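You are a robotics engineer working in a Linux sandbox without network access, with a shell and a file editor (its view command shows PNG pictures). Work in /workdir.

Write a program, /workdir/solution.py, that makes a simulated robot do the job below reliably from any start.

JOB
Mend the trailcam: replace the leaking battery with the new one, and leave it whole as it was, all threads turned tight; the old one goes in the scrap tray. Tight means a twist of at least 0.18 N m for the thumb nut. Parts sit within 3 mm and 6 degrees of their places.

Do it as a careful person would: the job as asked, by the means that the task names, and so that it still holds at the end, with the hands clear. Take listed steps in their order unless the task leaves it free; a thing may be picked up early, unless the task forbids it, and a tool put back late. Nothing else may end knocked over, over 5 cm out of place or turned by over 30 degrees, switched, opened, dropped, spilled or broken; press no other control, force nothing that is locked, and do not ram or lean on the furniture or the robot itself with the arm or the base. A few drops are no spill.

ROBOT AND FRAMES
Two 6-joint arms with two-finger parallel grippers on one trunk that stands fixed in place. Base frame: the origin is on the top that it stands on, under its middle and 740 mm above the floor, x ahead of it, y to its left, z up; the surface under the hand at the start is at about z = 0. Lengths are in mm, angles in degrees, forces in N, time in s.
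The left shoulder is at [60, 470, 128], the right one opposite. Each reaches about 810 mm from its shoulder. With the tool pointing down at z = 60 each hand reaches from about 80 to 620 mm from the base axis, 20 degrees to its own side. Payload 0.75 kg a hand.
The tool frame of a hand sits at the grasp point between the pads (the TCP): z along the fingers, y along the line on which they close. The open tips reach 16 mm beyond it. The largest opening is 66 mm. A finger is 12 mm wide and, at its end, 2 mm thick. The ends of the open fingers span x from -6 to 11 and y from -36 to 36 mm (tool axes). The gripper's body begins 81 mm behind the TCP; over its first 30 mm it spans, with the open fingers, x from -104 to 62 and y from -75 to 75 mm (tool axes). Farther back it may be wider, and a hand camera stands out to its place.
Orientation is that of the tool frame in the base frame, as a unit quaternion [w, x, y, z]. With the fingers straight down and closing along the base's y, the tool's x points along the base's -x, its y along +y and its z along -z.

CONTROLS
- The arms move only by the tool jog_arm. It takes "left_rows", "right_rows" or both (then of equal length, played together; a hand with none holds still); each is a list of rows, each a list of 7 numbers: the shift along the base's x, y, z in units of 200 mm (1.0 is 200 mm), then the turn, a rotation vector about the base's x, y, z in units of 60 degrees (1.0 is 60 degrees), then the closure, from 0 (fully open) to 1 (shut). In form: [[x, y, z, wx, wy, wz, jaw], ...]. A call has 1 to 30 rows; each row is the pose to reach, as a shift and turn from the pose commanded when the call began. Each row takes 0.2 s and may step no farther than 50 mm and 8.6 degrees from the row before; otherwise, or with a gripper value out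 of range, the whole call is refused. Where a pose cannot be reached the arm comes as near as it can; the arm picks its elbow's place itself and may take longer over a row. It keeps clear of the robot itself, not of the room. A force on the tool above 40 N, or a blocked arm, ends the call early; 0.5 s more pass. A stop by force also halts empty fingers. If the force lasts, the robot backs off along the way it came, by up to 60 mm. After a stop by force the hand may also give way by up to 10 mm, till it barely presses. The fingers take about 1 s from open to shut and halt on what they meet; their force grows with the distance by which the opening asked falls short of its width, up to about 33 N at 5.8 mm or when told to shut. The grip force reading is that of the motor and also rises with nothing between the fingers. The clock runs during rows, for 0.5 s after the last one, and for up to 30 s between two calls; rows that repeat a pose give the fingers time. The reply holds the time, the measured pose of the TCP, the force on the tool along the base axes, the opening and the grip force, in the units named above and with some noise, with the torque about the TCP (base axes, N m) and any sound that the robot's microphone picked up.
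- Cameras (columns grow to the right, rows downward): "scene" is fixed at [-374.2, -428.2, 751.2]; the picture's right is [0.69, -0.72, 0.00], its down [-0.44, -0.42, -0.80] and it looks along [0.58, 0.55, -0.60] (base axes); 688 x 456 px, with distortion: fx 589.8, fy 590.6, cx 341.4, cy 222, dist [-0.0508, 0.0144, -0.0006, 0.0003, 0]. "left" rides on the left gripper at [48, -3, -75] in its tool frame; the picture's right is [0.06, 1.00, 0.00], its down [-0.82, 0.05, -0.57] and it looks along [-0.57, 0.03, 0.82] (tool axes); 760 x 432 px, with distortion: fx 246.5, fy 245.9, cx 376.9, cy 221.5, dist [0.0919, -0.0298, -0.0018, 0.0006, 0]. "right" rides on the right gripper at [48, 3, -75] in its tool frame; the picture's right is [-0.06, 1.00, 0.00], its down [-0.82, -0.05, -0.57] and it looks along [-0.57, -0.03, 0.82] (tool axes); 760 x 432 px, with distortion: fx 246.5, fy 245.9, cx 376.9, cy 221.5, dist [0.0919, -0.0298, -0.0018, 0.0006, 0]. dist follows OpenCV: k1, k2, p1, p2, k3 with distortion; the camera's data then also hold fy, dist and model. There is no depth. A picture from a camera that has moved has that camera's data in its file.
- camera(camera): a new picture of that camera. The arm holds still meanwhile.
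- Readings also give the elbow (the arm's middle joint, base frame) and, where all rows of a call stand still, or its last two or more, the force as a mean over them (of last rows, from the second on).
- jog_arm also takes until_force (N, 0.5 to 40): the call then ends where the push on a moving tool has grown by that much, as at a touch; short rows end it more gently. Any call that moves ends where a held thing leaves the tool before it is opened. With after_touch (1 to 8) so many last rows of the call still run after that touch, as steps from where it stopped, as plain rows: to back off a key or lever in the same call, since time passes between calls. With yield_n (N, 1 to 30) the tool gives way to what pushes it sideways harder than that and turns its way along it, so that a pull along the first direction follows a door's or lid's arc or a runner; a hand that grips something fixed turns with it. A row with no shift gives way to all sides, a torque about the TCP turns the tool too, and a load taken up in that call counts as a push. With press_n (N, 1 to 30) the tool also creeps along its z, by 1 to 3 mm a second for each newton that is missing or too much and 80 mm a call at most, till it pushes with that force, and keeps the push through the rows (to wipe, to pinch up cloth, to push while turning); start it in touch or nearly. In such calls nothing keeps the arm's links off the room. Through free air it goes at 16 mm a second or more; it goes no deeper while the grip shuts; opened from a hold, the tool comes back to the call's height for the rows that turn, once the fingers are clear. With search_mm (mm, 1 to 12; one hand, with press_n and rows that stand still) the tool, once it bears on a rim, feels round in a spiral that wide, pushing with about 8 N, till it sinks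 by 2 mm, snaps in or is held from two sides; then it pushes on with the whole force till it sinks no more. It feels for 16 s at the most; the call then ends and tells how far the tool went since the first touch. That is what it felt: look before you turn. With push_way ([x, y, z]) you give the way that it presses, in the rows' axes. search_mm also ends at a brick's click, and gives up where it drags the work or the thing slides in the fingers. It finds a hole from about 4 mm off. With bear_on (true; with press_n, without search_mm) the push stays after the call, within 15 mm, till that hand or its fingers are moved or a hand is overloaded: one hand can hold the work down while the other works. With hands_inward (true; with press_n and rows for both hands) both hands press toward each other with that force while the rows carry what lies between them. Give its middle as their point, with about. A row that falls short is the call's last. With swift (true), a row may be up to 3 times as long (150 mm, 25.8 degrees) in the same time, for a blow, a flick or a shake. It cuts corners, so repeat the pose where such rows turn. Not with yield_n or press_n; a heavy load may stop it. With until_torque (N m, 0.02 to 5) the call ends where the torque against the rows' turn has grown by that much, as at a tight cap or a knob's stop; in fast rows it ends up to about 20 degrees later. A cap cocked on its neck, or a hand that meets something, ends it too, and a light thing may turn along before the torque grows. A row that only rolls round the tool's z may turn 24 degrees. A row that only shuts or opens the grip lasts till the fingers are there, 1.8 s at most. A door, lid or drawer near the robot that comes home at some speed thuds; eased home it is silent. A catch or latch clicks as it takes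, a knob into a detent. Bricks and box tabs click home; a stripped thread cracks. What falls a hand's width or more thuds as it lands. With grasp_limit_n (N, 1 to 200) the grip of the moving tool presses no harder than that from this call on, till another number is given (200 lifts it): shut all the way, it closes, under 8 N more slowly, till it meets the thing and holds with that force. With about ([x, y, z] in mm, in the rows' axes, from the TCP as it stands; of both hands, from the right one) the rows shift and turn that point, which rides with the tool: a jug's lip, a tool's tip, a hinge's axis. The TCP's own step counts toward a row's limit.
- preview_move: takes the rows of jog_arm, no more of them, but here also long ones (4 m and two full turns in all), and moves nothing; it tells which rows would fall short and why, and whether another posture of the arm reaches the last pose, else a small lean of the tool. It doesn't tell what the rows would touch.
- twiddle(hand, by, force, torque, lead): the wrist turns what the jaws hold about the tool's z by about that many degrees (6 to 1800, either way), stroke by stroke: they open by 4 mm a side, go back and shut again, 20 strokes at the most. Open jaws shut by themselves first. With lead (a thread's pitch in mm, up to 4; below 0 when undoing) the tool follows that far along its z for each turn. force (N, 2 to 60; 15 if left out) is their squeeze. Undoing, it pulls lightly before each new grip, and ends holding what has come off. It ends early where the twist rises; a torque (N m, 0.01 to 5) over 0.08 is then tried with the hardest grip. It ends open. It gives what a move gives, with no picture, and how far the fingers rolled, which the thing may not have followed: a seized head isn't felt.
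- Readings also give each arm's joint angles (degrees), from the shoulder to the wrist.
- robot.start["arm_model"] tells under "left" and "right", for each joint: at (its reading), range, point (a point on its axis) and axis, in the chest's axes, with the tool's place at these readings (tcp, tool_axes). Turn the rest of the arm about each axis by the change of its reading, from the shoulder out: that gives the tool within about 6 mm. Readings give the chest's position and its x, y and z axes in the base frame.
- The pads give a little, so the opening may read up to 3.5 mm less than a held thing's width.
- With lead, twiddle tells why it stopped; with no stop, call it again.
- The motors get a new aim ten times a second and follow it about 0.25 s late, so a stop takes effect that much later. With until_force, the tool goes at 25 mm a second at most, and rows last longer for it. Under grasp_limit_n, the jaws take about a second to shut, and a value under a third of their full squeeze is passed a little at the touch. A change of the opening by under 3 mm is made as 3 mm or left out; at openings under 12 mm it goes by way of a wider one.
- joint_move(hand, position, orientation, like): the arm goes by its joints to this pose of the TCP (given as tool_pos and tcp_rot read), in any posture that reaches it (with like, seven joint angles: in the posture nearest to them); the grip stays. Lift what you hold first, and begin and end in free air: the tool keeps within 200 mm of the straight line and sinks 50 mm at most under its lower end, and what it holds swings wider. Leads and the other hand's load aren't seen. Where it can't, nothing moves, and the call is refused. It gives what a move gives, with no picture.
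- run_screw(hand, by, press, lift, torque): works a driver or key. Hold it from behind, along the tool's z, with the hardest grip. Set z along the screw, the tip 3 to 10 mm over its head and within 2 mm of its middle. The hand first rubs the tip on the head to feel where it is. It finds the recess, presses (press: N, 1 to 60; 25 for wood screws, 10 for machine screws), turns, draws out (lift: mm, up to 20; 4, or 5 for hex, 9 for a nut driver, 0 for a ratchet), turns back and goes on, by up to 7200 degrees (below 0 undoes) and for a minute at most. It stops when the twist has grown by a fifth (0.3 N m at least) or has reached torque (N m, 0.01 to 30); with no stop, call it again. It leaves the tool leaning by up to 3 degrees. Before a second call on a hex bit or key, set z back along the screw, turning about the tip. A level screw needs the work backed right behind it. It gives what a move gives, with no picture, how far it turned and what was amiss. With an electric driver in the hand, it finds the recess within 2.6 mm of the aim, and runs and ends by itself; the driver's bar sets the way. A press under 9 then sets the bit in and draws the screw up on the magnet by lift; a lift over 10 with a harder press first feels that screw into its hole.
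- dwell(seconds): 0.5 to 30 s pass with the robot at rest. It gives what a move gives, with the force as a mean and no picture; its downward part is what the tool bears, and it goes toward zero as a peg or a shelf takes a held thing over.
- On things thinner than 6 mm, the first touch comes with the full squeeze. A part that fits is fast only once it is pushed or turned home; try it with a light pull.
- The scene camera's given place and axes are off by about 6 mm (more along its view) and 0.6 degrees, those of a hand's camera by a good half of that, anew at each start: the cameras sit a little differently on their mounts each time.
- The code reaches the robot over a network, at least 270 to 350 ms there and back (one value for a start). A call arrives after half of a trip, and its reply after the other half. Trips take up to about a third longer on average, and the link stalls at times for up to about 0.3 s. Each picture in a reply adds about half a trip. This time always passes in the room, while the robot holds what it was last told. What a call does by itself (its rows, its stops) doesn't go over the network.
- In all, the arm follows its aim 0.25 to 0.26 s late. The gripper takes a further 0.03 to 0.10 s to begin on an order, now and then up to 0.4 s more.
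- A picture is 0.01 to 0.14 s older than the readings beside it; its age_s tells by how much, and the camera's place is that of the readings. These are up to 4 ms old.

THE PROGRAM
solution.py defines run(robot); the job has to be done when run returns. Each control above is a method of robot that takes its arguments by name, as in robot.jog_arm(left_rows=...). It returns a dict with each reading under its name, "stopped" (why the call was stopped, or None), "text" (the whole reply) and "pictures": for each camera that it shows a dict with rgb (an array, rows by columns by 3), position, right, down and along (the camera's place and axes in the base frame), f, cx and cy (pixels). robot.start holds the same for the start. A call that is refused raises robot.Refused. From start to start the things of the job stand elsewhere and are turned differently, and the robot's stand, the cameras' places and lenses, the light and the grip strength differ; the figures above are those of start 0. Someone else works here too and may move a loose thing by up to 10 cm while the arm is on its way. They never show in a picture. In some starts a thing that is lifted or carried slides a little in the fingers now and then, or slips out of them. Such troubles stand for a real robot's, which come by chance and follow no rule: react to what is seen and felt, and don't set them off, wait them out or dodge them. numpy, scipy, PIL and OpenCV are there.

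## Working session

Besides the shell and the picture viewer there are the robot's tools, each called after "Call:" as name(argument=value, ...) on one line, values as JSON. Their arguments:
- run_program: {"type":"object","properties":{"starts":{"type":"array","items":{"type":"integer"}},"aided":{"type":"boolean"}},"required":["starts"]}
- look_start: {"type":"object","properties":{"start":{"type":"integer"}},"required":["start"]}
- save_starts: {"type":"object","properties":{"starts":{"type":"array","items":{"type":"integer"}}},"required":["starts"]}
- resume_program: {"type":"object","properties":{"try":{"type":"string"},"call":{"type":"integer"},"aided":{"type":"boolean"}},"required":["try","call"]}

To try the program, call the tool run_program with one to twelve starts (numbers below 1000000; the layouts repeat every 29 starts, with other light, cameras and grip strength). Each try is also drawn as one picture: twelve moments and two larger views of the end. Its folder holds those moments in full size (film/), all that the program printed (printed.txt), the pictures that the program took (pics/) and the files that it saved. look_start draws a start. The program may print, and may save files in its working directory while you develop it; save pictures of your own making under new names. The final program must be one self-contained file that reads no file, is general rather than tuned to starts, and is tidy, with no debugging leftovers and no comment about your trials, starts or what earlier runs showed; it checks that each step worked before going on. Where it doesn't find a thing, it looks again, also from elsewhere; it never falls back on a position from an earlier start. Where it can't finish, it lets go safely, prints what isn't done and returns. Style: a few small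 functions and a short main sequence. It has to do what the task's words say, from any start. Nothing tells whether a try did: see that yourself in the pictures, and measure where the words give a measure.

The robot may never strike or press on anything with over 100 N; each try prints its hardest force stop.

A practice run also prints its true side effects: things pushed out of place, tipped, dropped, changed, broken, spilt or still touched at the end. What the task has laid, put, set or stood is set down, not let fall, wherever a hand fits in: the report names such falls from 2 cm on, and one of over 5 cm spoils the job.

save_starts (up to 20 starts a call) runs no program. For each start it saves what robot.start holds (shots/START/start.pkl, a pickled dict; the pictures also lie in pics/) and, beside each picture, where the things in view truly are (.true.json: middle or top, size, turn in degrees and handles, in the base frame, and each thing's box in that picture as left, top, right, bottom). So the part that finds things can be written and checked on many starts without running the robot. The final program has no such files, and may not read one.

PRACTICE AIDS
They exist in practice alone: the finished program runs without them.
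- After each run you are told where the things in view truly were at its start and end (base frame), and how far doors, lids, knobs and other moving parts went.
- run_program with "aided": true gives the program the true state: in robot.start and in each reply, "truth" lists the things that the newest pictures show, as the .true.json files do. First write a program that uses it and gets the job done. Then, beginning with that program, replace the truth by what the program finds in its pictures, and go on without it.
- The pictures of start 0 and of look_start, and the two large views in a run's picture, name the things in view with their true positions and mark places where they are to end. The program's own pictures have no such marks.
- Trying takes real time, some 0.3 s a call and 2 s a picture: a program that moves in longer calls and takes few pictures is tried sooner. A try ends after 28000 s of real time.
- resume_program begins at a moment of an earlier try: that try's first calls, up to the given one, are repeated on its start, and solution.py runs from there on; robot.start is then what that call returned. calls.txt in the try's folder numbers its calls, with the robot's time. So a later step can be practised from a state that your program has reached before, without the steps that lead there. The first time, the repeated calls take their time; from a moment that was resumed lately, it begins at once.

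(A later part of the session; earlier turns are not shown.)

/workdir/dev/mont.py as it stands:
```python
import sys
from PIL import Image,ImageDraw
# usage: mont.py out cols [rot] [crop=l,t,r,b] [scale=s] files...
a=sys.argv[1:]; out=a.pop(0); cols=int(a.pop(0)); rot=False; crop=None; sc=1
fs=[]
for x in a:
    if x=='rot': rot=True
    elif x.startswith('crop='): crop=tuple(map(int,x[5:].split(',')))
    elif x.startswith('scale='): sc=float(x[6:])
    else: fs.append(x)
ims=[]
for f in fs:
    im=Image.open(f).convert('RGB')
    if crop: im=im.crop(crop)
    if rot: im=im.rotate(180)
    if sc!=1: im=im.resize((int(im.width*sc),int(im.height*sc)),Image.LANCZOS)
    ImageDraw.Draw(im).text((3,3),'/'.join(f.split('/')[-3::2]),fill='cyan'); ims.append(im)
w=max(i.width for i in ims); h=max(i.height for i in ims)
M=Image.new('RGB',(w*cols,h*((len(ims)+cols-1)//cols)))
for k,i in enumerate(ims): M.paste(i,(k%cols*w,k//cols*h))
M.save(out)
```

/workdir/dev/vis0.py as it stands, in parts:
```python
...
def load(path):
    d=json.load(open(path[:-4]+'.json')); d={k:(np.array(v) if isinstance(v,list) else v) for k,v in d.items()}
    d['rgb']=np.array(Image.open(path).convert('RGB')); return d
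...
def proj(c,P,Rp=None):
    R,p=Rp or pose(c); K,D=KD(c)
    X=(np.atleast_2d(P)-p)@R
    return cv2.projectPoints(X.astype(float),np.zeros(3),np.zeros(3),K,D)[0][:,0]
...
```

```bash
cd /workdir; sed -e 's/ T=.*//' -e 's/t=[0-9.]* //' -e 's/ F=.*//' runs/008_start2/out.txt | tr -s ' '
```

```text
go p=[238.2 172. 298.2] dp=[-1.8 2. -1.8] dR=[0.5 1.3 0.3]
hold p=[238.3 171.9 298.4] dp=[-1.7 1.9 -1.6] dR=[0.5 1.3 0.3]
hold p=[238.4 171.7 298.5] dp=[-1.6 1.7 -1.5] dR=[0.4 1.2 0.3]
hold p=[238.4 171.6 298.6] dp=[-1.6 1.6 -1.4] dR=[0.4 1.2 0.3]
hold p=[238.5 171.4 298.8] dp=[-1.5 1.4 -1.2] dR=[0.4 1.2 0.3]
hold p=[238.5 171.3 298.9] dp=[-1.5 1.3 -1.1] dR=[0.2 1.2 0.3]
hold p=[238.6 171.2 299. ] dp=[-1.4 1.2 -1. ] dR=[0.2 1.2 0.3]
x.3 p=[238.6 171.1 299.1] dp=[-1.7 1.1 -0.9] dR=[0.2 1.2 0.2]
x.3 p=[238.6 171.1 299.1] dp=[-2. 1.1 -0.9] dR=[0.2 1.2 0.2]
x.3 p=[238.7 171. 299. ] dp=[-2.2 1. -1. ] dR=[0.2 1.2 0.1]
x.3 p=[239.5 171.4 299.2] dp=[-1.7 1.4 -0.8] dR=[0.2 1.2 0.1]
x.3 p=[239.6 171.3 299.3] dp=[-1.9 1.3 -0.7] dR=[0.2 1.2 0.1]
x.3 p=[239.8 171.1 299. ] dp=[-2. 1.1 -1. ] dR=[0.2 1.2 0.1]
x.3 p=[239.9 171. 299.2] dp=[-2.2 1. -0.8] dR=[0.2 1.2 0.1]
x.3 p=[240.7 171.3 298.9] dp=[-1.7 1.3 -1.1] dR=[0.2 1.2 0.1]
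x.3 p=[240.8 171.2 299. ] dp=[-1.9 1.2 -1. ] dR=[0.2 1.2 0.1]
x.3 p=[241.3 171.3 299. ] dp=[-1.7 1.3 -1. ] dR=[0.2 1.1 0.2]
x.3 p=[241.4 171.2 299. ] dp=[-1.9 1.2 -1. ] dR=[0.2 1.1 0.2]
x.3 p=[241.6 171.3 299. ] dp=[-2. 1.3 -1. ] dR=[0.2 1.1 0.2]
x.3 p=[241.7 171.2 299. ] dp=[-2.2 1.2 -1. ] dR=[0.2 1.1 0.2]
x.3 p=[241.9 171.2 299.2] dp=[-2.3 1.2 -0.8] dR=[0.2 1.1 0.2]
x.3 p=[242.9 170.8 298. ] dp=[-1.6 0.8 -2. ] dR=[0.4 1.1 0.2]
x.3 p=[243.2 170.7 298.3] dp=[-1.6 0.7 -1.7] dR=[0.3 1.1 0.2]
x.3 p=[243.3 170.6 298.5] dp=[-1.8 0.6 -1.5] dR=[0.3 1.1 0.2]
x.3 p=[243.5 170.7 298.3] dp=[-1.9 0.7 -1.7] dR=[0.3 1. 0.2]
x.3 p=[243.6 170.6 298.5] dp=[-2.1 0.6 -1.5] dR=[0.3 1. 0.2]
x.3 p=[243.7 170.6 298.5] dp=[-2.3 0.6 -1.5] dR=[0.2 1. 0.2]
x3 p=[246.8 171.5 298.1] dp=[-2.2 1.5 -1.9] dR=[0.3 1.1 0.2]
x3 p=[248.7 171.2 297.7] dp=[-3.3 1.2 -2.3] dR=[0.3 1.1 0.2]
x3 p=[252.8 170.9 297.9] dp=[-2.2 0.9 -2.1] dR=[0.2 1. 0.2]
x3 p=[255.8 170.7 297.6] dp=[-2.2 0.7 -2.4] dR=[0.2 1. 0.2]
x3 p=[259.2 170.4 297.3] dp=[-1.8 0.4 -2.7] dR=[0.2 1. 0.2]
x3 p=[262. 170.3 297.7] dp=[-2. 0.3 -2.3] dR=[0.2 1. 0.2]
x3 p=[264.9 170.4 297.7] dp=[-2.1 0.4 -2.3] dR=[0.2 1. 0.2]
x3 p=[267.6 170.5 297.8] dp=[-2.4 0.5 -2.2] dR=[0.2 1. 0.2]
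x3 p=[270.8 170.4 298.5] dp=[-2.2 0.4 -1.5] dR=[0.2 1. 0.2]
x3 p=[273.4 170.6 298.7] dp=[-2.6 0.6 -1.3] dR=[0.2 1.1 0.2]
x-3slow p=[273.3 170.3 298.9] dp=[ 0.3 0.3 -1.1] dR=[0.2 1.1 0.2]
x-3slow p=[271.4 168.9 298.8] dp=[ 1.4 -1.1 -1.2] dR=[0.2 1.1 0. ]
x-3slow p=[268.4 168.1 296. ] dp=[ 1.4 -1.9 -4. ] dR=[0.6 1.3 0.2]
x-3slow p=[266.1 167.6 294.9] dp=[ 2.1 -2.4 -5.1] dR=[0.8 1.5 0. ]
x-3slow p=[263.1 167.9 294.6] dp=[ 2.1 -2.1 -5.4] dR=[0.8 1.5 0. ]
x-3slow p=[260.9 167.5 294.5] dp=[ 2.9 -2.5 -5.5] dR=[0.8 1.5 0. ]
x-3slow p=[257.3 167.6 295.5] dp=[ 2.3 -2.4 -4.5] dR=[0.6 1.3 0.2]
x-3slow p=[254.2 167.5 294.7] dp=[ 2.2 -2.5 -5.3] dR=[0.8 1.5 0.2]
x-3slow p=[251. 167.9 295.1] dp=[ 2. -2.1 -4.9] dR=[0.8 1.3 0. ]
x-3slow p=[248.1 167.5 295. ] dp=[ 2.1 -2.5 -5. ] dR=[0.8 1.3 0. ]
z-3 p=[247.7 168.3 292.2] dp=[ 1.7 -1.7 -4.8] dR=[0.8 1.3 0. ]
z-3 p=[247.8 168.2 289.5] dp=[ 1.8 -1.8 -4.5] dR=[0.8 1.3 0. ]
z-3 p=[247.7 168.2 286.5] dp=[ 1.7 -1.8 -4.5] dR=[0.8 1.3 0. ]
z-3 p=[247.9 168.4 283.4] dp=[ 1.9 -1.6 -4.6] dR=[0.8 1.5 0. ]
z-3 p=[247.6 168.2 280.2] dp=[ 1.6 -1.8 -4.8] dR=[0.8 1.3 0.2]
z-3 p=[246.9 167.6 277.5] dp=[ 0.9 -2.4 -4.5] dR=[0.8 1.3 0. ]
z-3 p=[246.7 168.2 274.8] dp=[ 0.7 -1.8 -4.2] dR=[0.8 1.5 0. ]
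z-3 p=[246.7 168.2 271.8] dp=[ 0.7 -1.8 -4.2] dR=[0.8 1.3 0. ]
z-3 p=[246.3 168.6 269.5] dp=[ 0.3 -1.4 -3.5] dR=[0.8 1.3 0. ]
z-3 p=[246.7 168.4 266.2] dp=[ 0.7 -1.6 -3.8] dR=[0.8 1.3 0. ]
z-.3 p=[246.8 168.1 265.1] dp=[ 0.8 -1.9 -4.6] dR=[0.6 1.3 0. ]
z-.3 p=[246.7 168.2 265.1] dp=[ 0.7 -1.8 -4.3] dR=[0.6 1.3 0. ]
z-.3 p=[246.7 168.2 265. ] dp=[ 0.7 -1.8 -4.1] dR=[0.6 1.3 0. ]
z-.3 p=[246.6 168.4 265. ] dp=[ 0.6 -1.6 -3.8] dR=[0.6 1.3 0. ]
z-.3 p=[246.9 167.9 265. ] dp=[ 0.9 -2.1 -3.5] dR=[0.6 1.2 0. ]
z-.3 p=[246.8 168.1 264.6] dp=[ 0.8 -1.9 -3.6] dR=[0.6 1.2 0.2]
z-.3 p=[246.8 168.2 264.6] dp=[ 0.8 -1.8 -3.3] dR=[0.6 1.2 0.2]
z-.3 p=[246.5 168.4 264.5] dp=[ 0.5 -1.6 -3.1] dR=[0.6 1.2 0.2]
z-.3 p=[246.5 168.3 264.2] dp=[ 0.5 -1.7 -3.1] dR=[0.6 1.2 0.2]
z-.3 p=[246.6 168.3 263.4] dp=[ 0.6 -1.7 -3.6] dR=[0.6 1.2 0.2]
z-.3 p=[246.5 168.6 262.9] dp=[ 0.5 -1.4 -3.8] dR=[0.7 1.2 0.2]
z-.3 p=[246.5 168.7 262.8] dp=[ 0.5 -1.3 -3.6] dR=[0.7 1.2 0.2]
z-.3 p=[246.6 168.5 262.7] dp=[ 0.6 -1.5 -3.4] dR=[0.6 1.2 0.2]
z-.3 p=[246.6 168.6 262.7] dp=[ 0.6 -1.4 -3.1] dR=[0.6 1.2 0.2]
z-.3 p=[246.7 168.4 262.1] dp=[ 0.7 -1.6 -3.4] dR=[0.5 1.1 0.2]
z-3slow p=[246.8 168.6 260. ] dp=[ 0.8 -1.4 -2.5] dR=[0.6 1.2 0.2]
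z-3slow p=[246.7 168.8 255.3] dp=[ 0.7 -1.2 -4.2] dR=[0.6 1.3 0.2]
z-3slow p=[246.6 168.8 252. ] dp=[ 0.6 -1.2 -4.5] dR=[0.6 1.3 0.2]
z-3slow p=[246.9 168.4 249.6] dp=[ 0.9 -1.6 -3.9] dR=[0.7 1.2 0.2]
z-3slow p=[246.4 168.7 246.2] dp=[ 0.4 -1.3 -4.3] dR=[0.8 1.3 0.2]
z-3slow p=[246.3 169.3 243.1] dp=[ 0.3 -0.7 -4.4] dR=[0.8 1.3 0.2]
z-3slow p=[246.5 169. 240.9] dp=[ 0.5 -1. -3.6] dR=[0.6 1.3 0.2]
z-3slow p=[246.4 169.3 237.7] dp=[ 0.4 -0.7 -3.8] dR=[0.8 1.3 0.2]
z3hold p=[246.4 169.4 237.9] dp=[ 0.4 -0.6 -6.6] dR=[0.8 1.3 0.2]
z3hold p=[245.4 170.3 239.3] dp=[-0.6 0.3 -8.2] dR=[1. 1.5 0.2]
z3hold p=[245.5 170. 243.3] dp=[-0.5 0. -7.2] dR=[0.8 1.3 0.2]
z3hold p=[245.3 170.3 247.1] dp=[-0.7 0.3 -6.4] dR=[0.9 1.4 0.2]
z3hold p=[245.3 170.4 250.7] dp=[-0.7 0.4 -5.8] dR=[0.6 1.3 0.2]
z3hold p=[245.3 170.2 255.4] dp=[-0.7 0.2 -4.1] dR=[0.6 1.2 0.2]
z3hold p=[245.3 170.5 257.5] dp=[-0.7 0.5 -5. ] dR=[0.7 1.2 0. ]
z3hold p=[245.2 170.6 260.8] dp=[-0.8 0.6 -4.7] dR=[0.6 1.2 0. ]
z20 p=[244.3 171.5 283.5] dp=[-1.7 1.5 -2. ] dR=[0.2 0.9 0. ]
z20 p=[246. 169.2 265.7] dp=[-0. -0.8 0.2] dR=[0.2 0.9 0. ]
z20 p=[244.2 171.3 282.1] dp=[-1.8 1.3 -3.4] dR=[ 0.3 1. -0.1]
z20 p=[245.3 169.3 264.1] dp=[-0.7 -0.7 -1.4] dR=[0.3 1. 0. ]
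z20 p=[244.3 170.9 283.2] dp=[-1.7 0.9 -2.3] dR=[ 0.2 0.9 -0.2]
z20 p=[246. 168.7 266. ] dp=[-0. -1.3 0.5] dR=[0.3 1. 0. ]
z20 p=[244.2 171. 283.3] dp=[-1.8 1. -2.2] dR=[0.3 1. 0. ]
z20 p=[245.8 168.8 265.6] dp=[-0.2 -1.2 0.1] dR=[0.3 1. 0.2]
```

```bash
cd /workdir; P=runs/008_start4/pics; ls $P/*.png | sed 's/.*\///' | tr '\n' ' '; python3 dev/mont.py pics/b.png 3 crop=170,0,590,400 scale=1.55 $(ls $P/*left.png | tail -n 6); tail -14 runs/008_start4/out.txt | cut -c1-130; grep -e 'cover' -e '^down' runs/008_start4/out.txt | cut -c1-130 | tail -22
```

```text
000_left.png 000_right.png 000_scene.png 062_left.png 068_left.png 076_left.png 078_left.png 081_left.png 084_left.png 138_left.png 143_left.png 151_left.png 153_left.png 155_left.png 159_left.png 161_left.png 163_left.png 165_left.png 167_left.png 170_left.png 172_left.png 174_scene.png 181_left.png 183_left.png 185_left.png 188_left.png 190_left.png 192_left.png 194_left.png 199_left.png 207_left.png 209_left.png 211_left.png 215_left.png 217_left.png 219_left.png 221_left.png 223_left.png 225_left.png 228_left.png 230_scene.png go t=333.9 p=[287.7 121.1 212.8] dp=[-2.3  1.1 -2.2] dR=[ 0.5  1.3 -0. ] F=[-7.4, 9.5, -6.4] T=[-0.25, -0.14, 0.04] gap=66.0 gf=0.
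    T battery [240.0, 100.0, 122.0] [26.0, 26.0, 50.0] -90.0 180 [97.0, 147.0]
    T battery [240.0, 40.0, 122.0] [26.0, 26.0, 50.0] -90.0 180 [97.0, 147.0]
    T new battery [290.0, 237.0, 25.0] [26.0, 26.0, 50.0] -164.0 0 [0.0, 50.0]
    T contact bar [240.0, 70.0, 153.0] [126.0, 18.0, 12.0] -90.0 0 [147.0, 160.0]
    T top cover [353.0, 105.0, 20.0] [136.0, 52.0, 40.0] -90.0 0 [0.0, 40.0]
    T thumb nut [191.0, 256.0, 9.0] [27.0, 27.0, 18.0] -50.0 0 [0.0, 18.0]
    T thumb nut [233.0, 297.0, 9.0] [27.0, 27.0, 18.0] -19.0 0 [0.0, 18.0]
    T leaking battery [240.0, 70.0, 122.0] [26.0, 26.0, 50.0] -90.0 0 [97.0, 147.0]
    T cam scrap [101.0, 249.0, 4.0] [104.0, 79.0] -108.0 None None
    T scrap tray [101.0, 249.0, 13.0] [110.0, 85.0, 25.0] -108.0 0 [0.0, 25.0]
    T mug [598.0, -443.0, 48.0] [112.0, 78.0, 95.0] -60.0 0 [0.0, 95.0]
    T leaflet [513.0, 471.0, 133.0] [420.0, 193.0, 265.0] -91.0 0 [0.0, 265.0]
go t=336.7 p=[240.7 126.8 233. ] dp=[ 0.7 -3.2 -7. ] dR=[ 0.2  0.9 -0.4] F=[7.1, -11.8, 3.7] T=[-0.16, 0.04, 0.0] gap=66.0 gf=0.1 
    T top cover [240.0, 70.0, 145.0] [136.0, 52.0, 40.0] -90.0 0 [125.0, 165.0]
down t=235.5 p=[231.5 297.8  39.8] dp=[-1.8  2.2  3. ] dR=[-0.2  0.6 -0. ] F=[0.1, 0.1, 4.5] T=[0.09, 0.29, 0.08] gap=25.2 gf=32.5
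down t=236.8 p=[232.5 296.1  35.4] dp=[-0.8  0.5  4.1] dR=[-0.5  0.3 -0. ] F=[1.7, -0.1, 5.6] T=[0.15, 0.24, 0.06] gap=25.2 gf=32.
down t=238.0 p=[232.4 296.4  29.9] dp=[-0.9  0.8  4.1] dR=[-0.5  0.3 -0. ] F=[1.7, -0.2, 4.9] T=[0.14, 0.21, 0.03] gap=25.2 gf=32.
down t=239.3 p=[233.  295.9  28.8] dp=[-0.3  0.3  8.5] dR=[-0.6  0.2 -0. ] F=[-4.1, 4.3, 26.5] T=[0.33, 0.39, 0.08] gap=25.2 gf=32
down t=240.6 p=[233.3 294.6  25.1] dp=[ 0.  -1.  10.3] dR=[-1.  -0.2 -0.2] F=[-5.3, 4.5, 28.7] T=[0.34, 0.38, 0.02] gap=25.3 gf=32
down t=241.9 p=[233.1 293.5  19.8] dp=[-0.2 -2.1 10.5] dR=[-1.   0.  -0.2] F=[-5.8, 3.8, 29.9] T=[0.4, 0.36, -0.04] gap=25.2 gf=32
    T top cover [240.0, 70.0, 145.0] [136.0, 52.0, 40.0] -90.0 0 [125.0, 165.0]
    T top cover [240.0, 70.0, 145.0] [136.0, 52.0, 40.0] -90.0 0 [125.0, 165.0]
    T top cover [240.0, 71.0, 153.0] [136.0, 52.0, 40.0] -90.0 1 [132.0, 174.0]
    T top cover [240.0, 71.0, 166.0] [136.0, 52.0, 40.0] -90.0 1 [145.0, 187.0]
    T top cover [240.0, 71.0, 178.0] [136.0, 52.0, 40.0] -90.0 1 [157.0, 200.0]
    T top cover [241.0, 71.0, 193.0] [136.0, 52.0, 40.0] -90.0 1 [172.0, 215.0]
    T top cover [241.0, 71.0, 209.0] [136.0, 52.0, 40.0] -90.0 1 [188.0, 230.0]
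down t=301.0 p=[352.9 111.   53.8] dp=[-1.3  3.1 -0.9] dR=[ 0.1  0.9 -0.2] F=[-2.3, 2.4, 2.4] T=[0.19, 0.19, -0.01] gap=51.3 gf=32
down t=302.3 p=[353.9 109.8  49.6] dp=[-0.3  1.9  0.4] dR=[-0.2  0.6 -0.2] F=[0.4, -0.8, 3.8] T=[0.2, 0.18, 0.02] gap=51.3 gf=33.2
down t=303.6 p=[353.7 110.1  44.4] dp=[-0.5  2.2  0.7] dR=[-0.2  0.6 -0.2] F=[2.1, -1.6, 4.0] T=[0.19, 0.15, -0.02] gap=51.3 gf=32
down t=304.9 p=[353.8 110.   39.8] dp=[-0.4  2.1  1.6] dR=[-0.2  0.6 -0.2] F=[1.3, -1.2, 3.4] T=[0.21, 0.16, -0.03] gap=51.3 gf=32
down t=306.2 p=[353.9 109.4  34.6] dp=[-0.3  1.5  1.9] dR=[-0.2  0.6 -0.2] F=[1.8, -0.6, 5.1] T=[0.11, 0.2, 0.0] gap=51.3 gf=33.0 
down t=307.5 p=[354.1 109.1  34.2] dp=[-0.1  1.2  7. ] dR=[-0.5  0.5  0.2] F=[3.3, -3.1, 16.2] T=[0.5, 0.59, -0.02] gap=51.2 gf=32
    T top cover [353.0, 105.0, 20.0] [136.0, 52.0, 40.0] -90.0 0 [0.0, 40.0]
    T top cover [353.0, 105.0, 20.0] [136.0, 52.0, 40.0] -90.0 0 [0.0, 40.0]
```

View /workdir/pics/b.png

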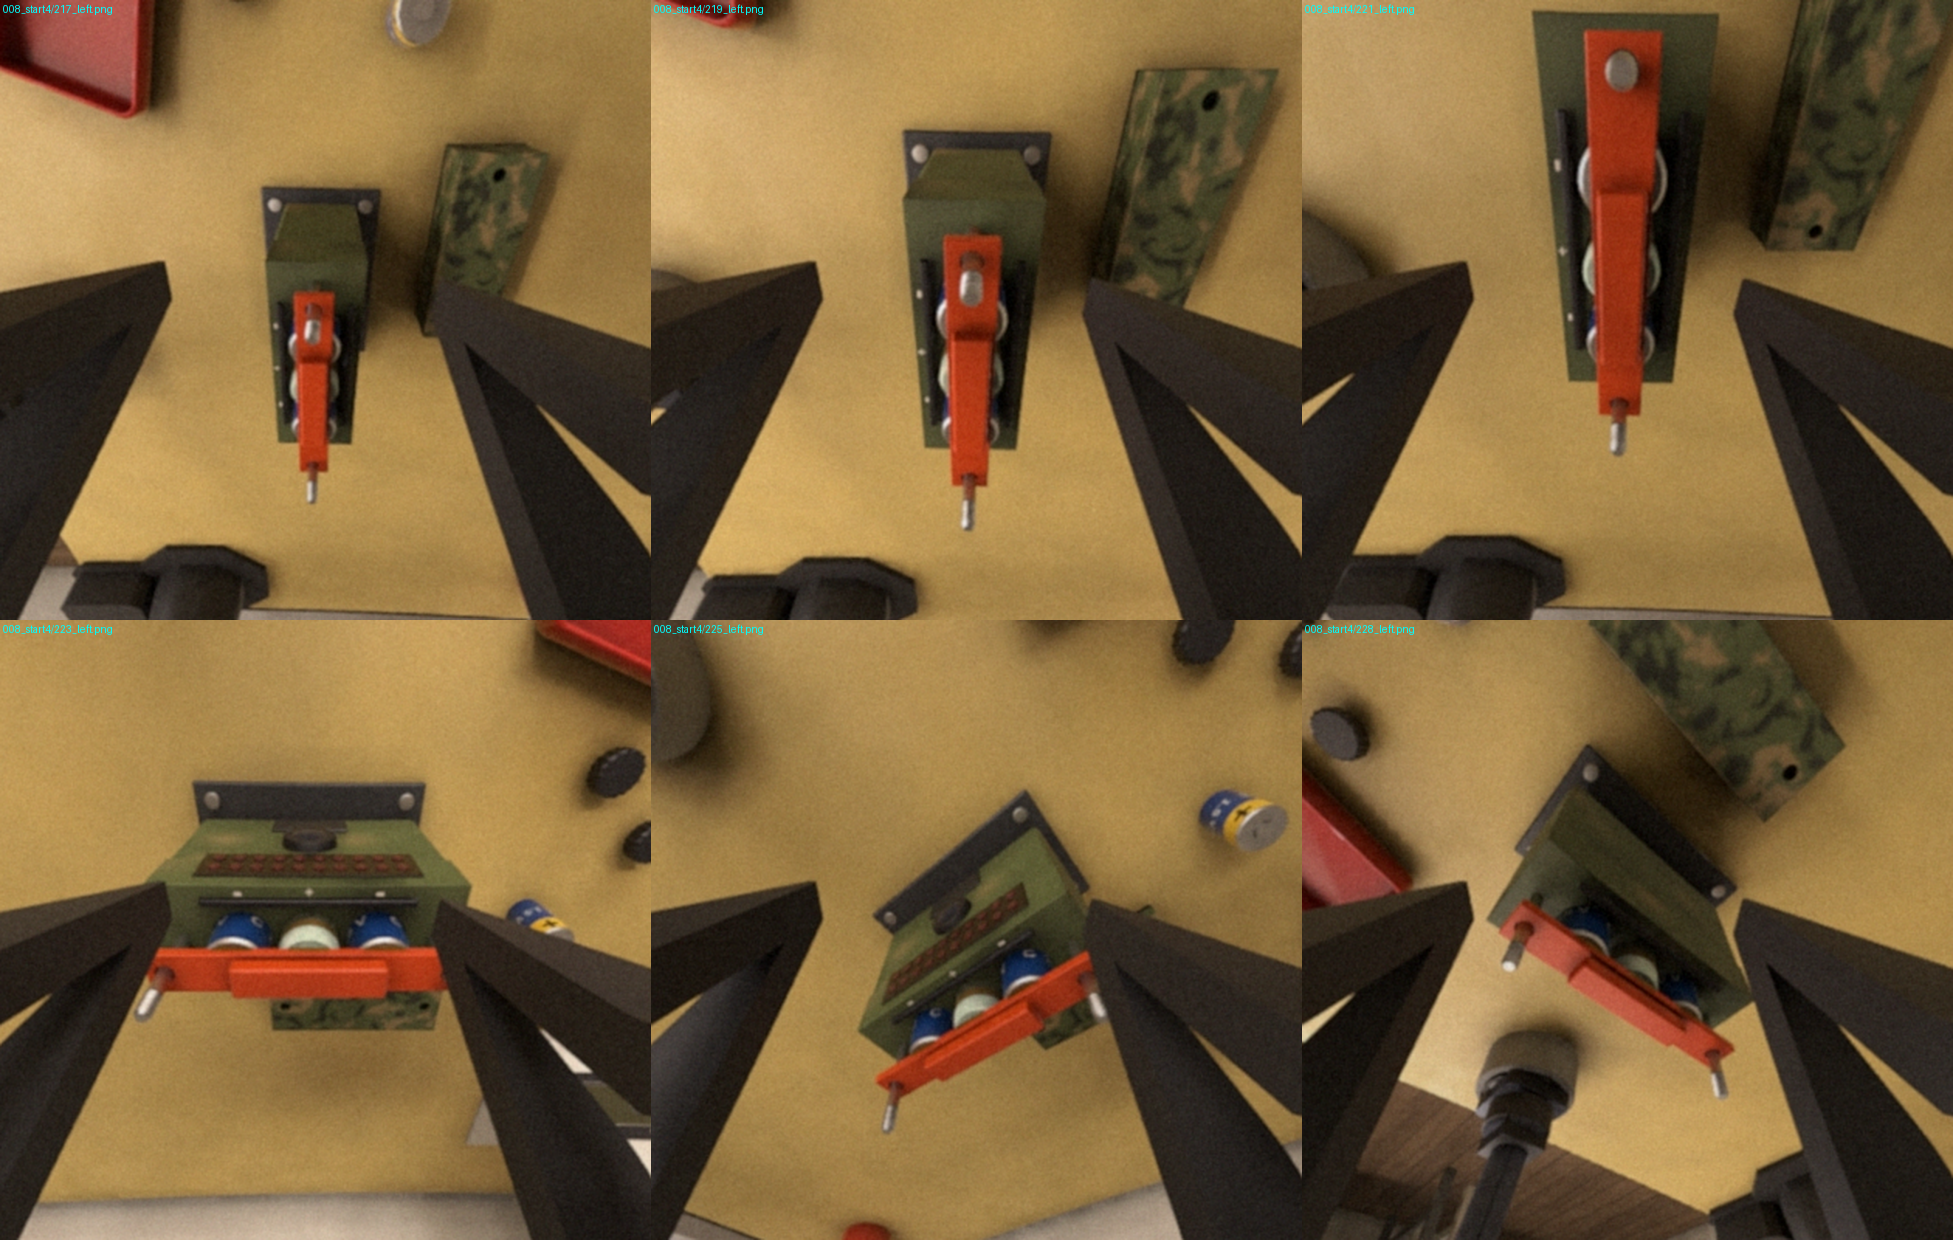

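```bash
cd /workdir; P=runs/008_start4/pics; python3 dev/mont.py pics/b.png 4 crop=200,0,560,400 scale=1.35 $P/{143,155,163,181,183,192,194,211}_left.png
cat > dev/t5.py <<'EOF'
from vis0 import *
ims=[]
for s in range(29):
    t=json.load(open(f'../shots/{s}/pics/000_scene.true.json'))['things']
    L=[x for x in t if x['name']=='leaflet']
    if not L: continue
    L=L[0]; c=load(f'../shots/{s}/pics/000_scene.png')
    a=np.radians(L['yaw']); u=np.array([np.cos(a),np.sin(a),0]); v=np.array([-np.sin(a),np.cos(a),0])
    o=np.array(L['centre'])*[1,1,0]-v*96; up=v*np.sin(np.radians(25))+np.array([0,0,1])*np.cos(np.radians(25))
    U,V=np.meshgrid(np.arange(-130,130,.7),np.arange(275,125,-.7))
    uv=proj(c,(o+U[...,None]*u+V[...,None]*up).reshape(-1,3)).reshape(*U.shape,2).astype(np.float32)
    im=cv2.remap(c['rgb'],uv,None,cv2.INTER_CUBIC); cv2.putText(im,str(s),(5,20),0,.7,(0,255,255),2); ims.append(im)
while len(ims)%5: ims.append(ims[0]*0)
Image.fromarray(np.vstack([np.hstack(ims[i:i+5]) for i in range(0,len(ims),5)])).save('../pics/a.png')
EOF
cd dev; python3 t5.py
```

```text
(no output)
```

View /workdir/pics/b.png

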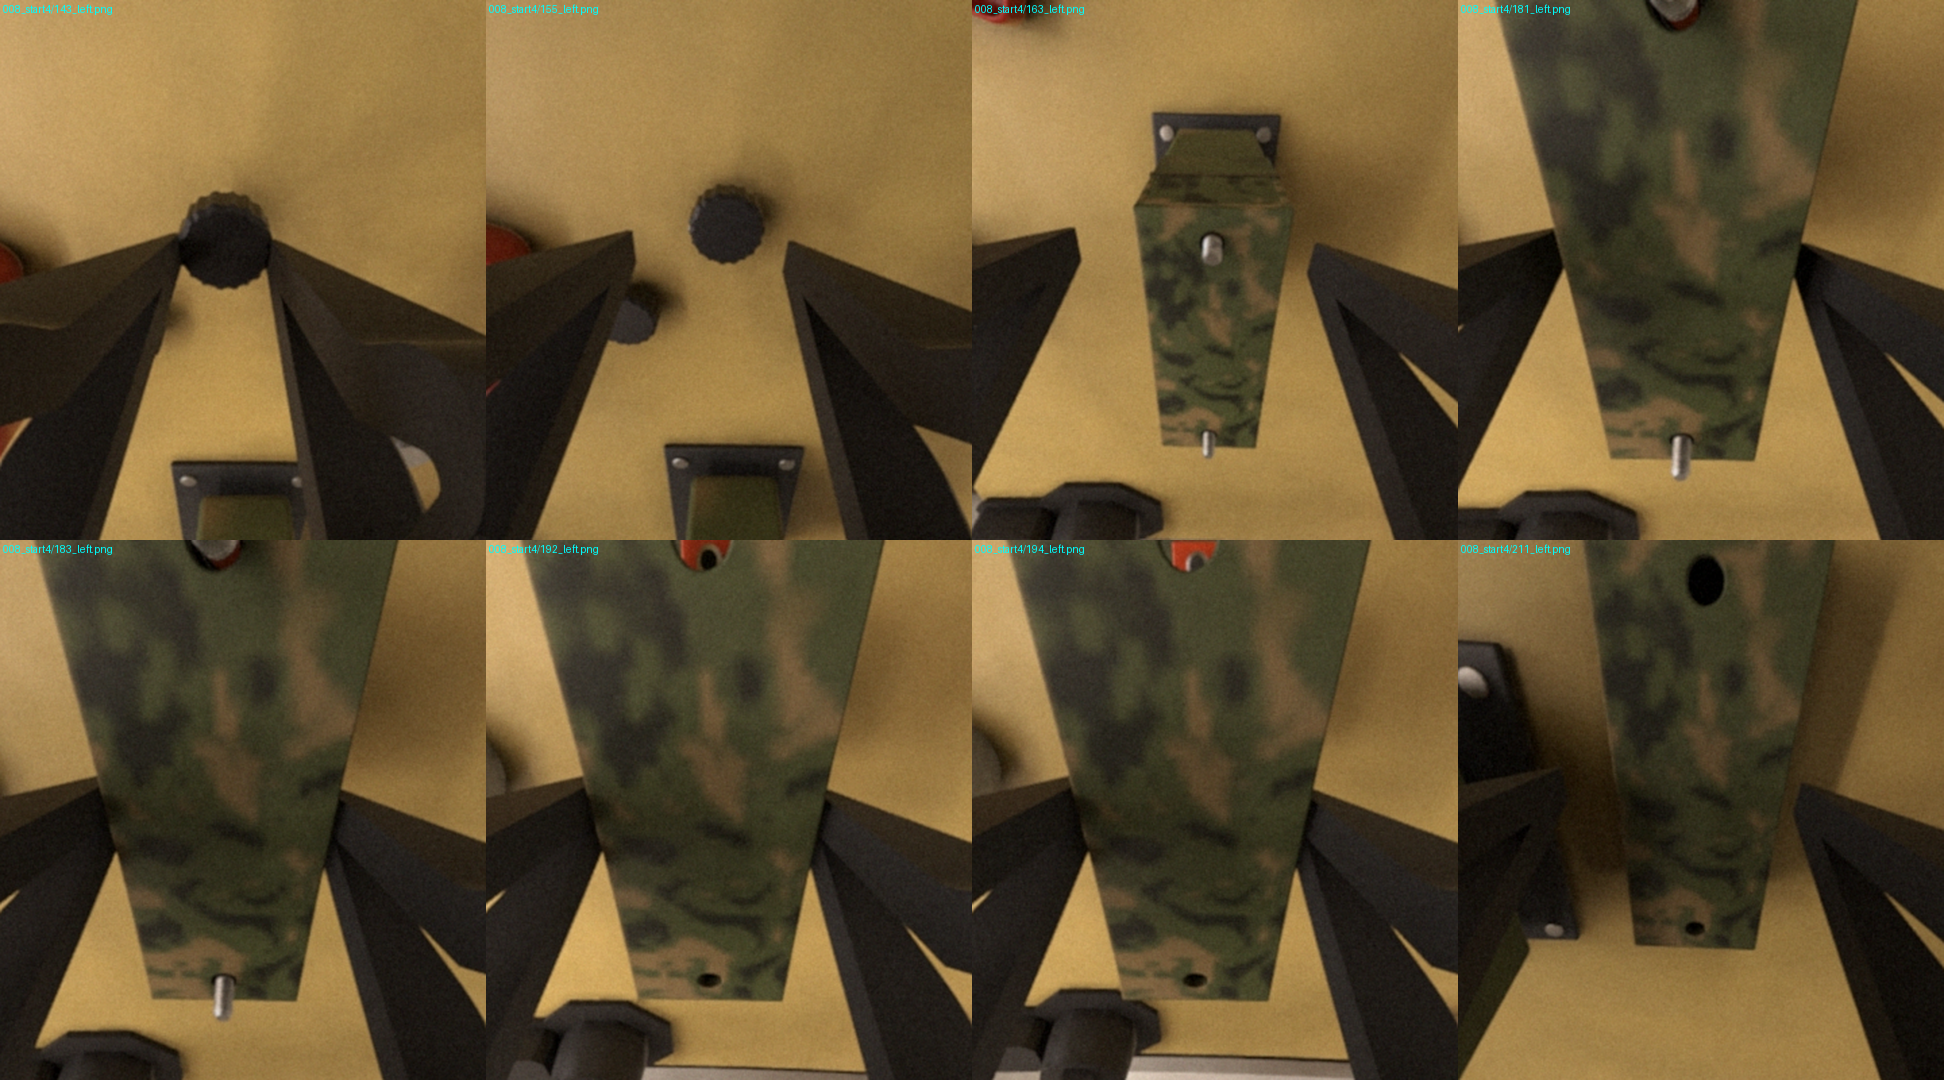

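View /workdir/pics/a.png

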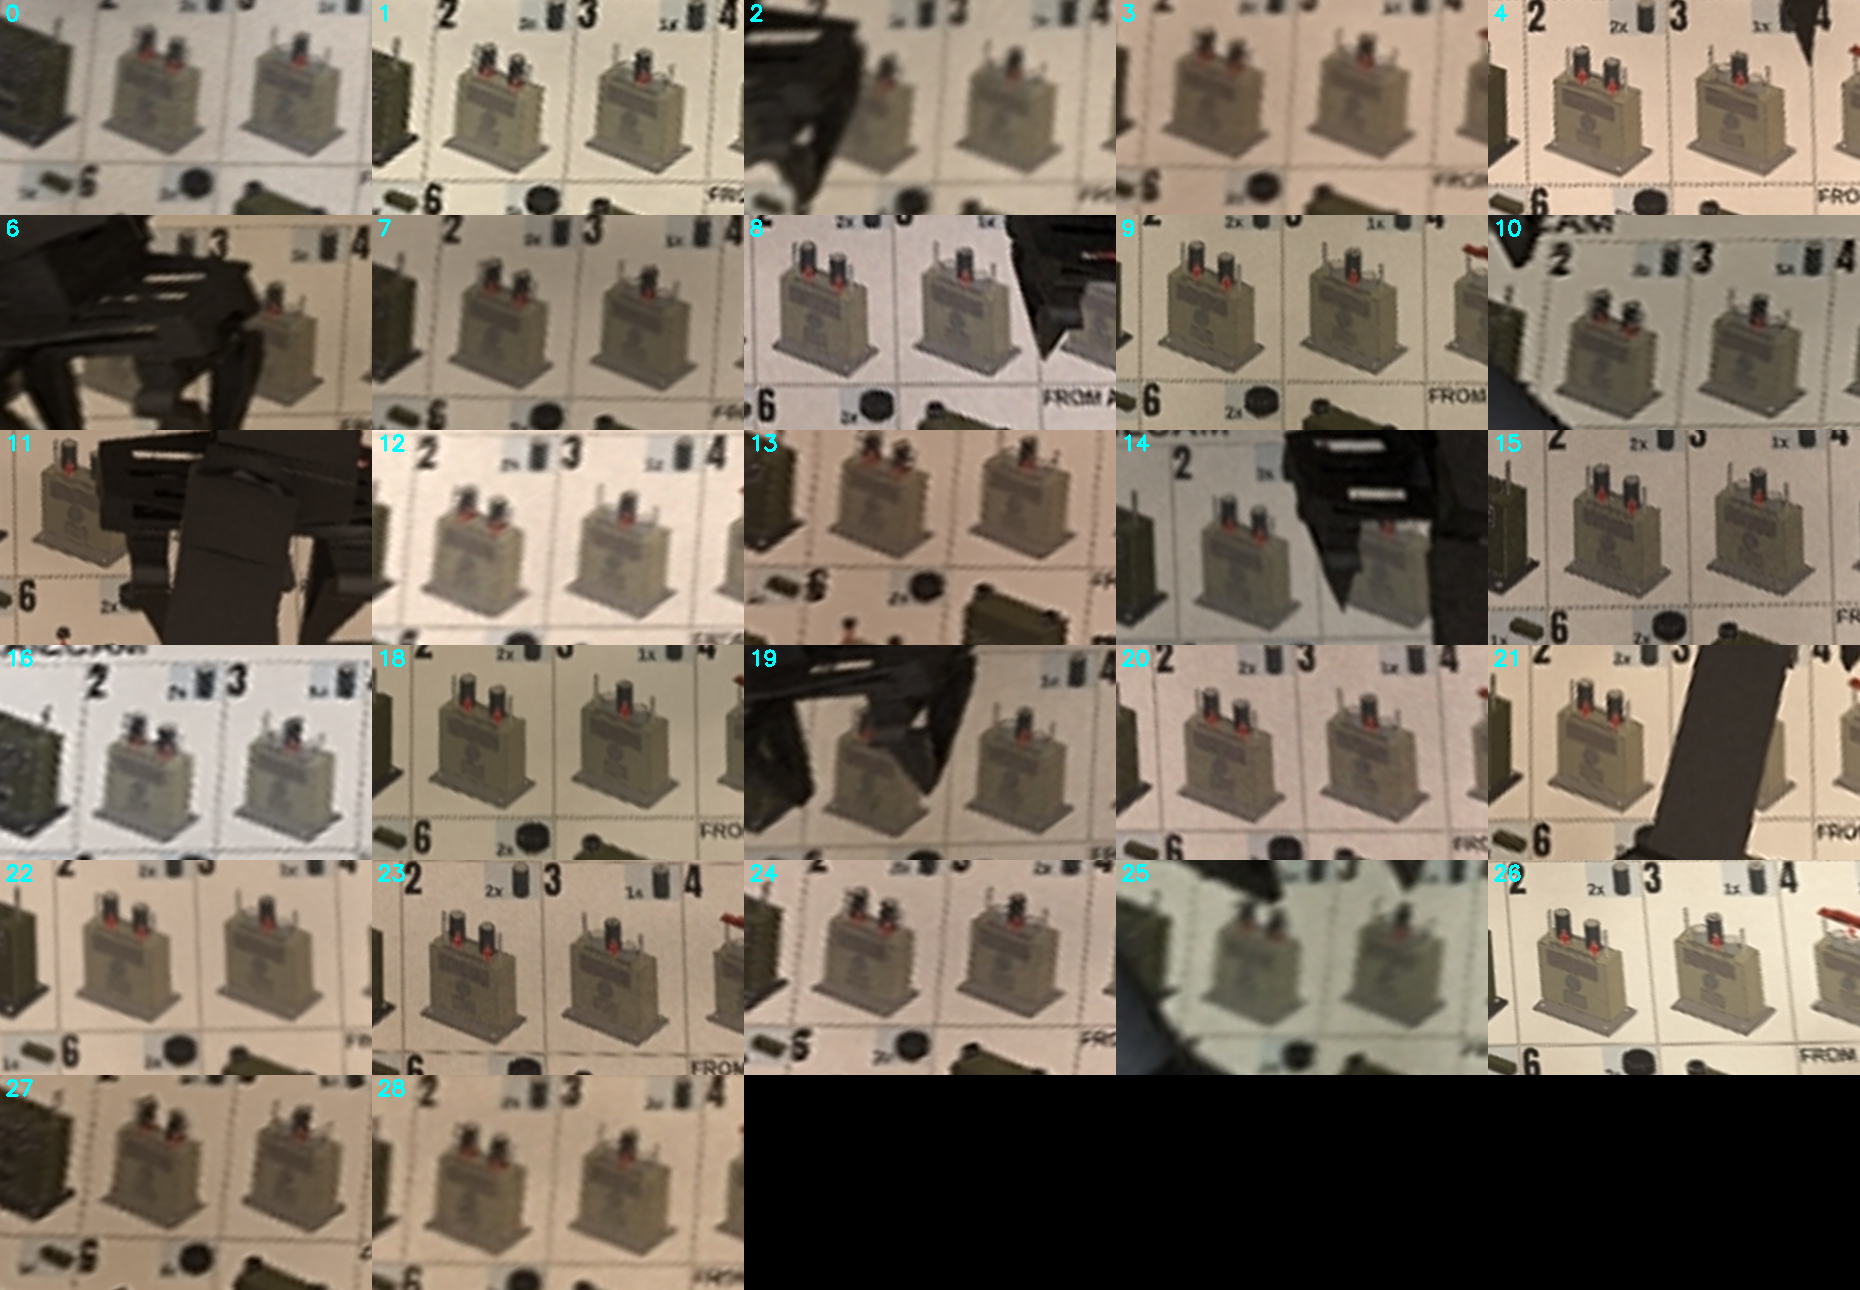

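```bash
cd /workdir; grep -n -B3 -A5 'roll j7=-28' runs/008_start4/out.txt | cut -c1-150 | grep -v -e battery -e 'contact bar' -e 'top cover'; P=runs/008_start4/pics; python3 dev/mont.py pics/b.png 4 crop=280,110,480,290 scale=2.4 $P/{062,068,138,143}_left.png;  python3 dev/mont.py pics/a.png 1 crop=230,80,530,290 scale=5 $P/223_left.png
```

```text
55-    T thumb nut [240.0, 126.0, 180.0] [27.0, 27.0, 18.0] 126.0 1 [172.0, 189.0]
56-    T thumb nut [240.0, 14.0, 174.0] [27.0, 27.0, 18.0] -90.0 0 [165.0, 182.0]
57-go t=98.5 p=[241.6 131.5 230.2] dp=[-0.8  2.4 -3.6] dR=[ 1.9  0.3 -0.2] F=[-4.1, 8.5, -6.3] T=[-0.18, -0.28, 0.0] gap=25.3 gf=32.9 stop=None pics=[
58:roll j7=-28 t=101.5 p=[241.6 127.8 227.4] dp=[-0.8 -1.3 -6.4] dR=[0.6 0.9 0.1] F=[1.2, -3.9, -0.7] T=[-0.22, -0.19, 0.01] gap=25.3 gf=32.5 stop=Non
61-    T thumb nut [240.0, 130.0, 217.0] [27.0, 27.0, 18.0] -51.0 1 [208.0, 227.0]
62-    T thumb nut [240.0, 14.0, 174.0] [27.0, 27.0, 18.0] -90.0 0 [165.0, 182.0]
63-    T cam scrap [101.0, 249.0, 4.0] [104.0, 79.0] -108.0 None None
--
143-    T thumb nut [191.0, 256.0, 9.0] [27.0, 27.0, 18.0] -50.0 0 [0.0, 18.0]
144-    T thumb nut [240.0, 14.0, 181.0] [27.0, 27.0, 18.0] 152.0 2 [172.0, 190.0]
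145-go t=222.9 p=[238.7  17.6 240. ] dp=[-0.3  0.9 -4.4] dR=[ 1.6 -0.1  0. ] F=[-6.5, 17.8, -9.5] T=[-0.23, -0.18, -0.01] gap=25.2 gf=33.2 stop=None p
146:roll j7=-28 t=225.7 p=[237.4  14.4 231.2] dp=[ -1.6  -2.3 -13.2] dR=[1.3 1.  0. ] F=[0.4, -3.9, -2.4] T=[-0.01, -0.16, 0.03] gap=25.2 gf=32.8 stop
149-    T thumb nut [191.0, 256.0, 9.0] [27.0, 27.0, 18.0] -50.0 0 [0.0, 18.0]
150-    T thumb nut [237.0, 18.0, 212.0] [27.0, 27.0, 18.0] -27.0 2 [203.0, 221.0]
151-    T cam scrap [101.0, 249.0, 4.0] [104.0, 79.0] -108.0 None None
```

View /workdir/pics/b.png

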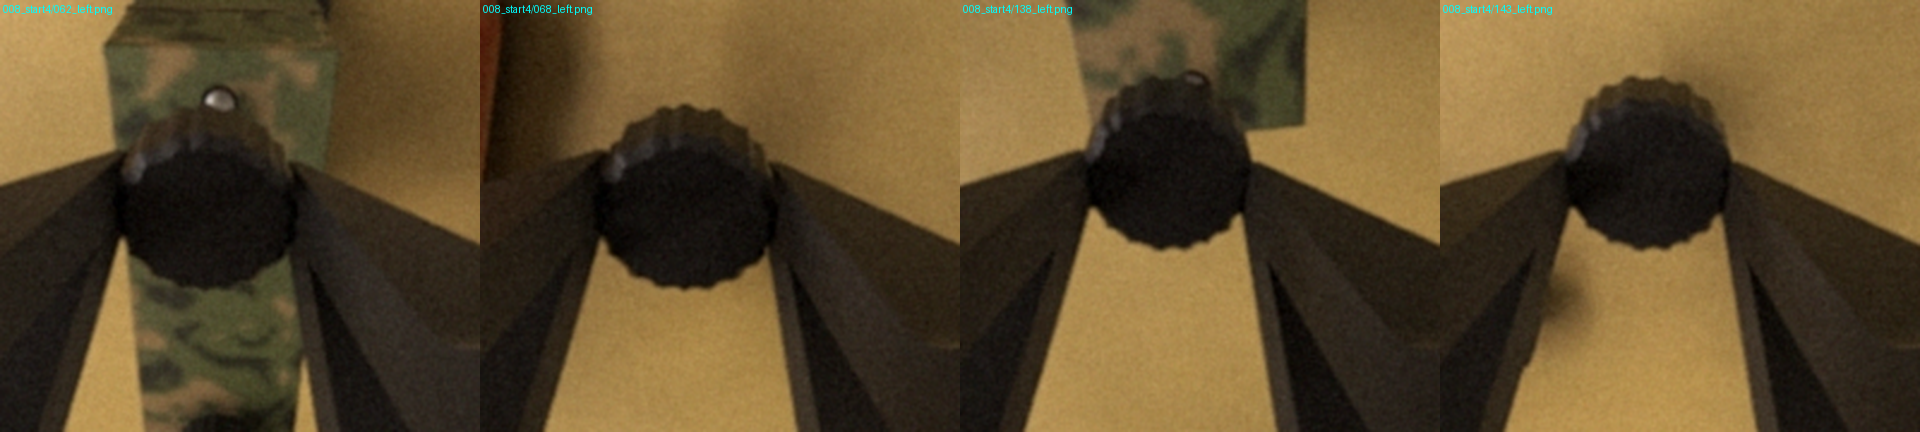

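View /workdir/pics/a.png

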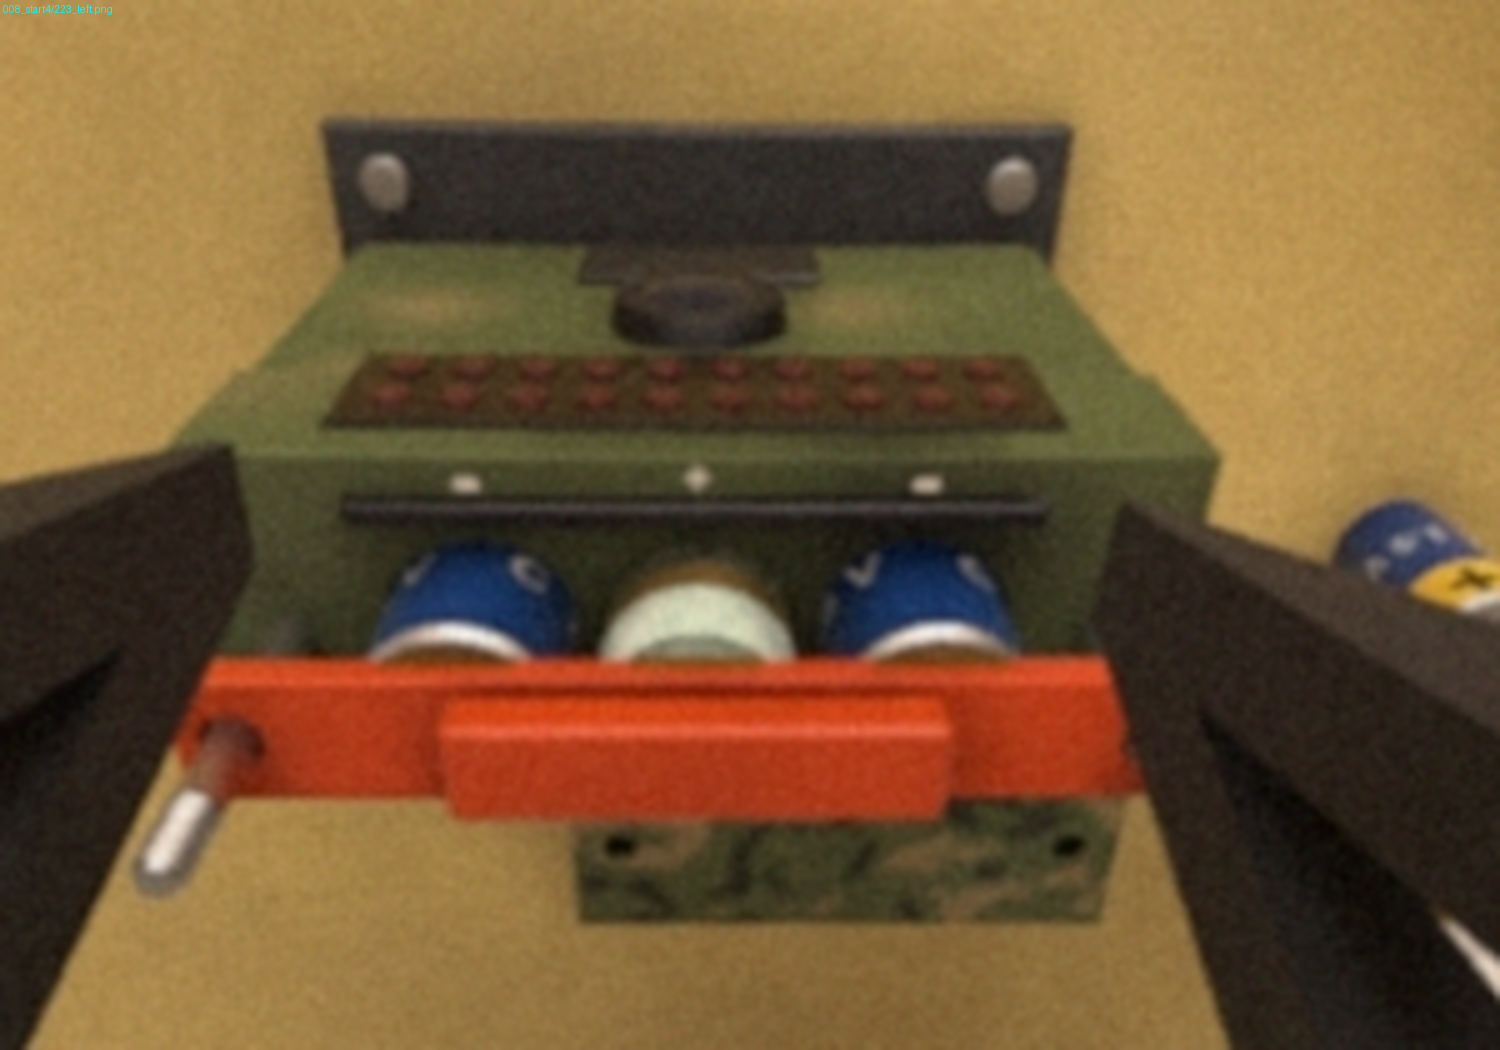

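```bash
cd /workdir; sed -n '136,142p' runs/008_start4/out.txt | cut -c1-100; python3 - <<'EOF'
from PIL import Image
import numpy as np
ims=[]
for f in ['shots/0/pics/000_right.png','runs/007_start5/pics/009_left.png','runs/005_start4/pics/023_left.png','runs/004_start4/pics/065_left.png']:
    a=np.array(Image.open(f).convert('RGB'))/255.; ims.append((a**.55*255).astype(np.uint8))
Image.fromarray(np.vstack([np.hstack(ims[:2]),np.hstack(ims[2:])])).save('pics/a.png')
EOF
```

```text
roll j7=149 t=210.1 p=[242.4  19.9 199.3] dp=[ 3.4  3.2 -4.1] dR=[ 1.6 -0.3 -0.3] F=[-5.2, 14.1, -6.
    T thumb nut [191.0, 256.0, 9.0] [27.0, 27.0, 18.0] -50.0 0 [0.0, 18.0]
    T thumb nut [240.0, 14.0, 180.0] [27.0, 27.0, 18.0] -148.0 0 [171.0, 188.0]
open t=211.4 p=[239.1  18.6 199.8] dp=[ 0.1  1.9 -3.6] dR=[ 2.  -0.1 -0.1] F=[-5.8, 15.7, -7.0] T=[-
roll j7=-150 t=215.3 p=[237.7  18.7 199.1] dp=[-1.3  2.  -4.3] dR=[1.7 1.3 0.5] F=[-5.8, 13.5, -6.0]
shut t=216.6 p=[238.   18.9 199.2] dp=[-1.   2.2 -4.2] dR=[1.7 1.3 0.2] F=[-3.9, 10.9, 0.6] T=[-0.27
roll j7=150 t=220.6 p=[242.1  20.4 200.5] dp=[ 3.1  3.7 -3.9] dR=[ 2.  -0.2  0. ] F=[-1.2, 5.8, 0.5]
```

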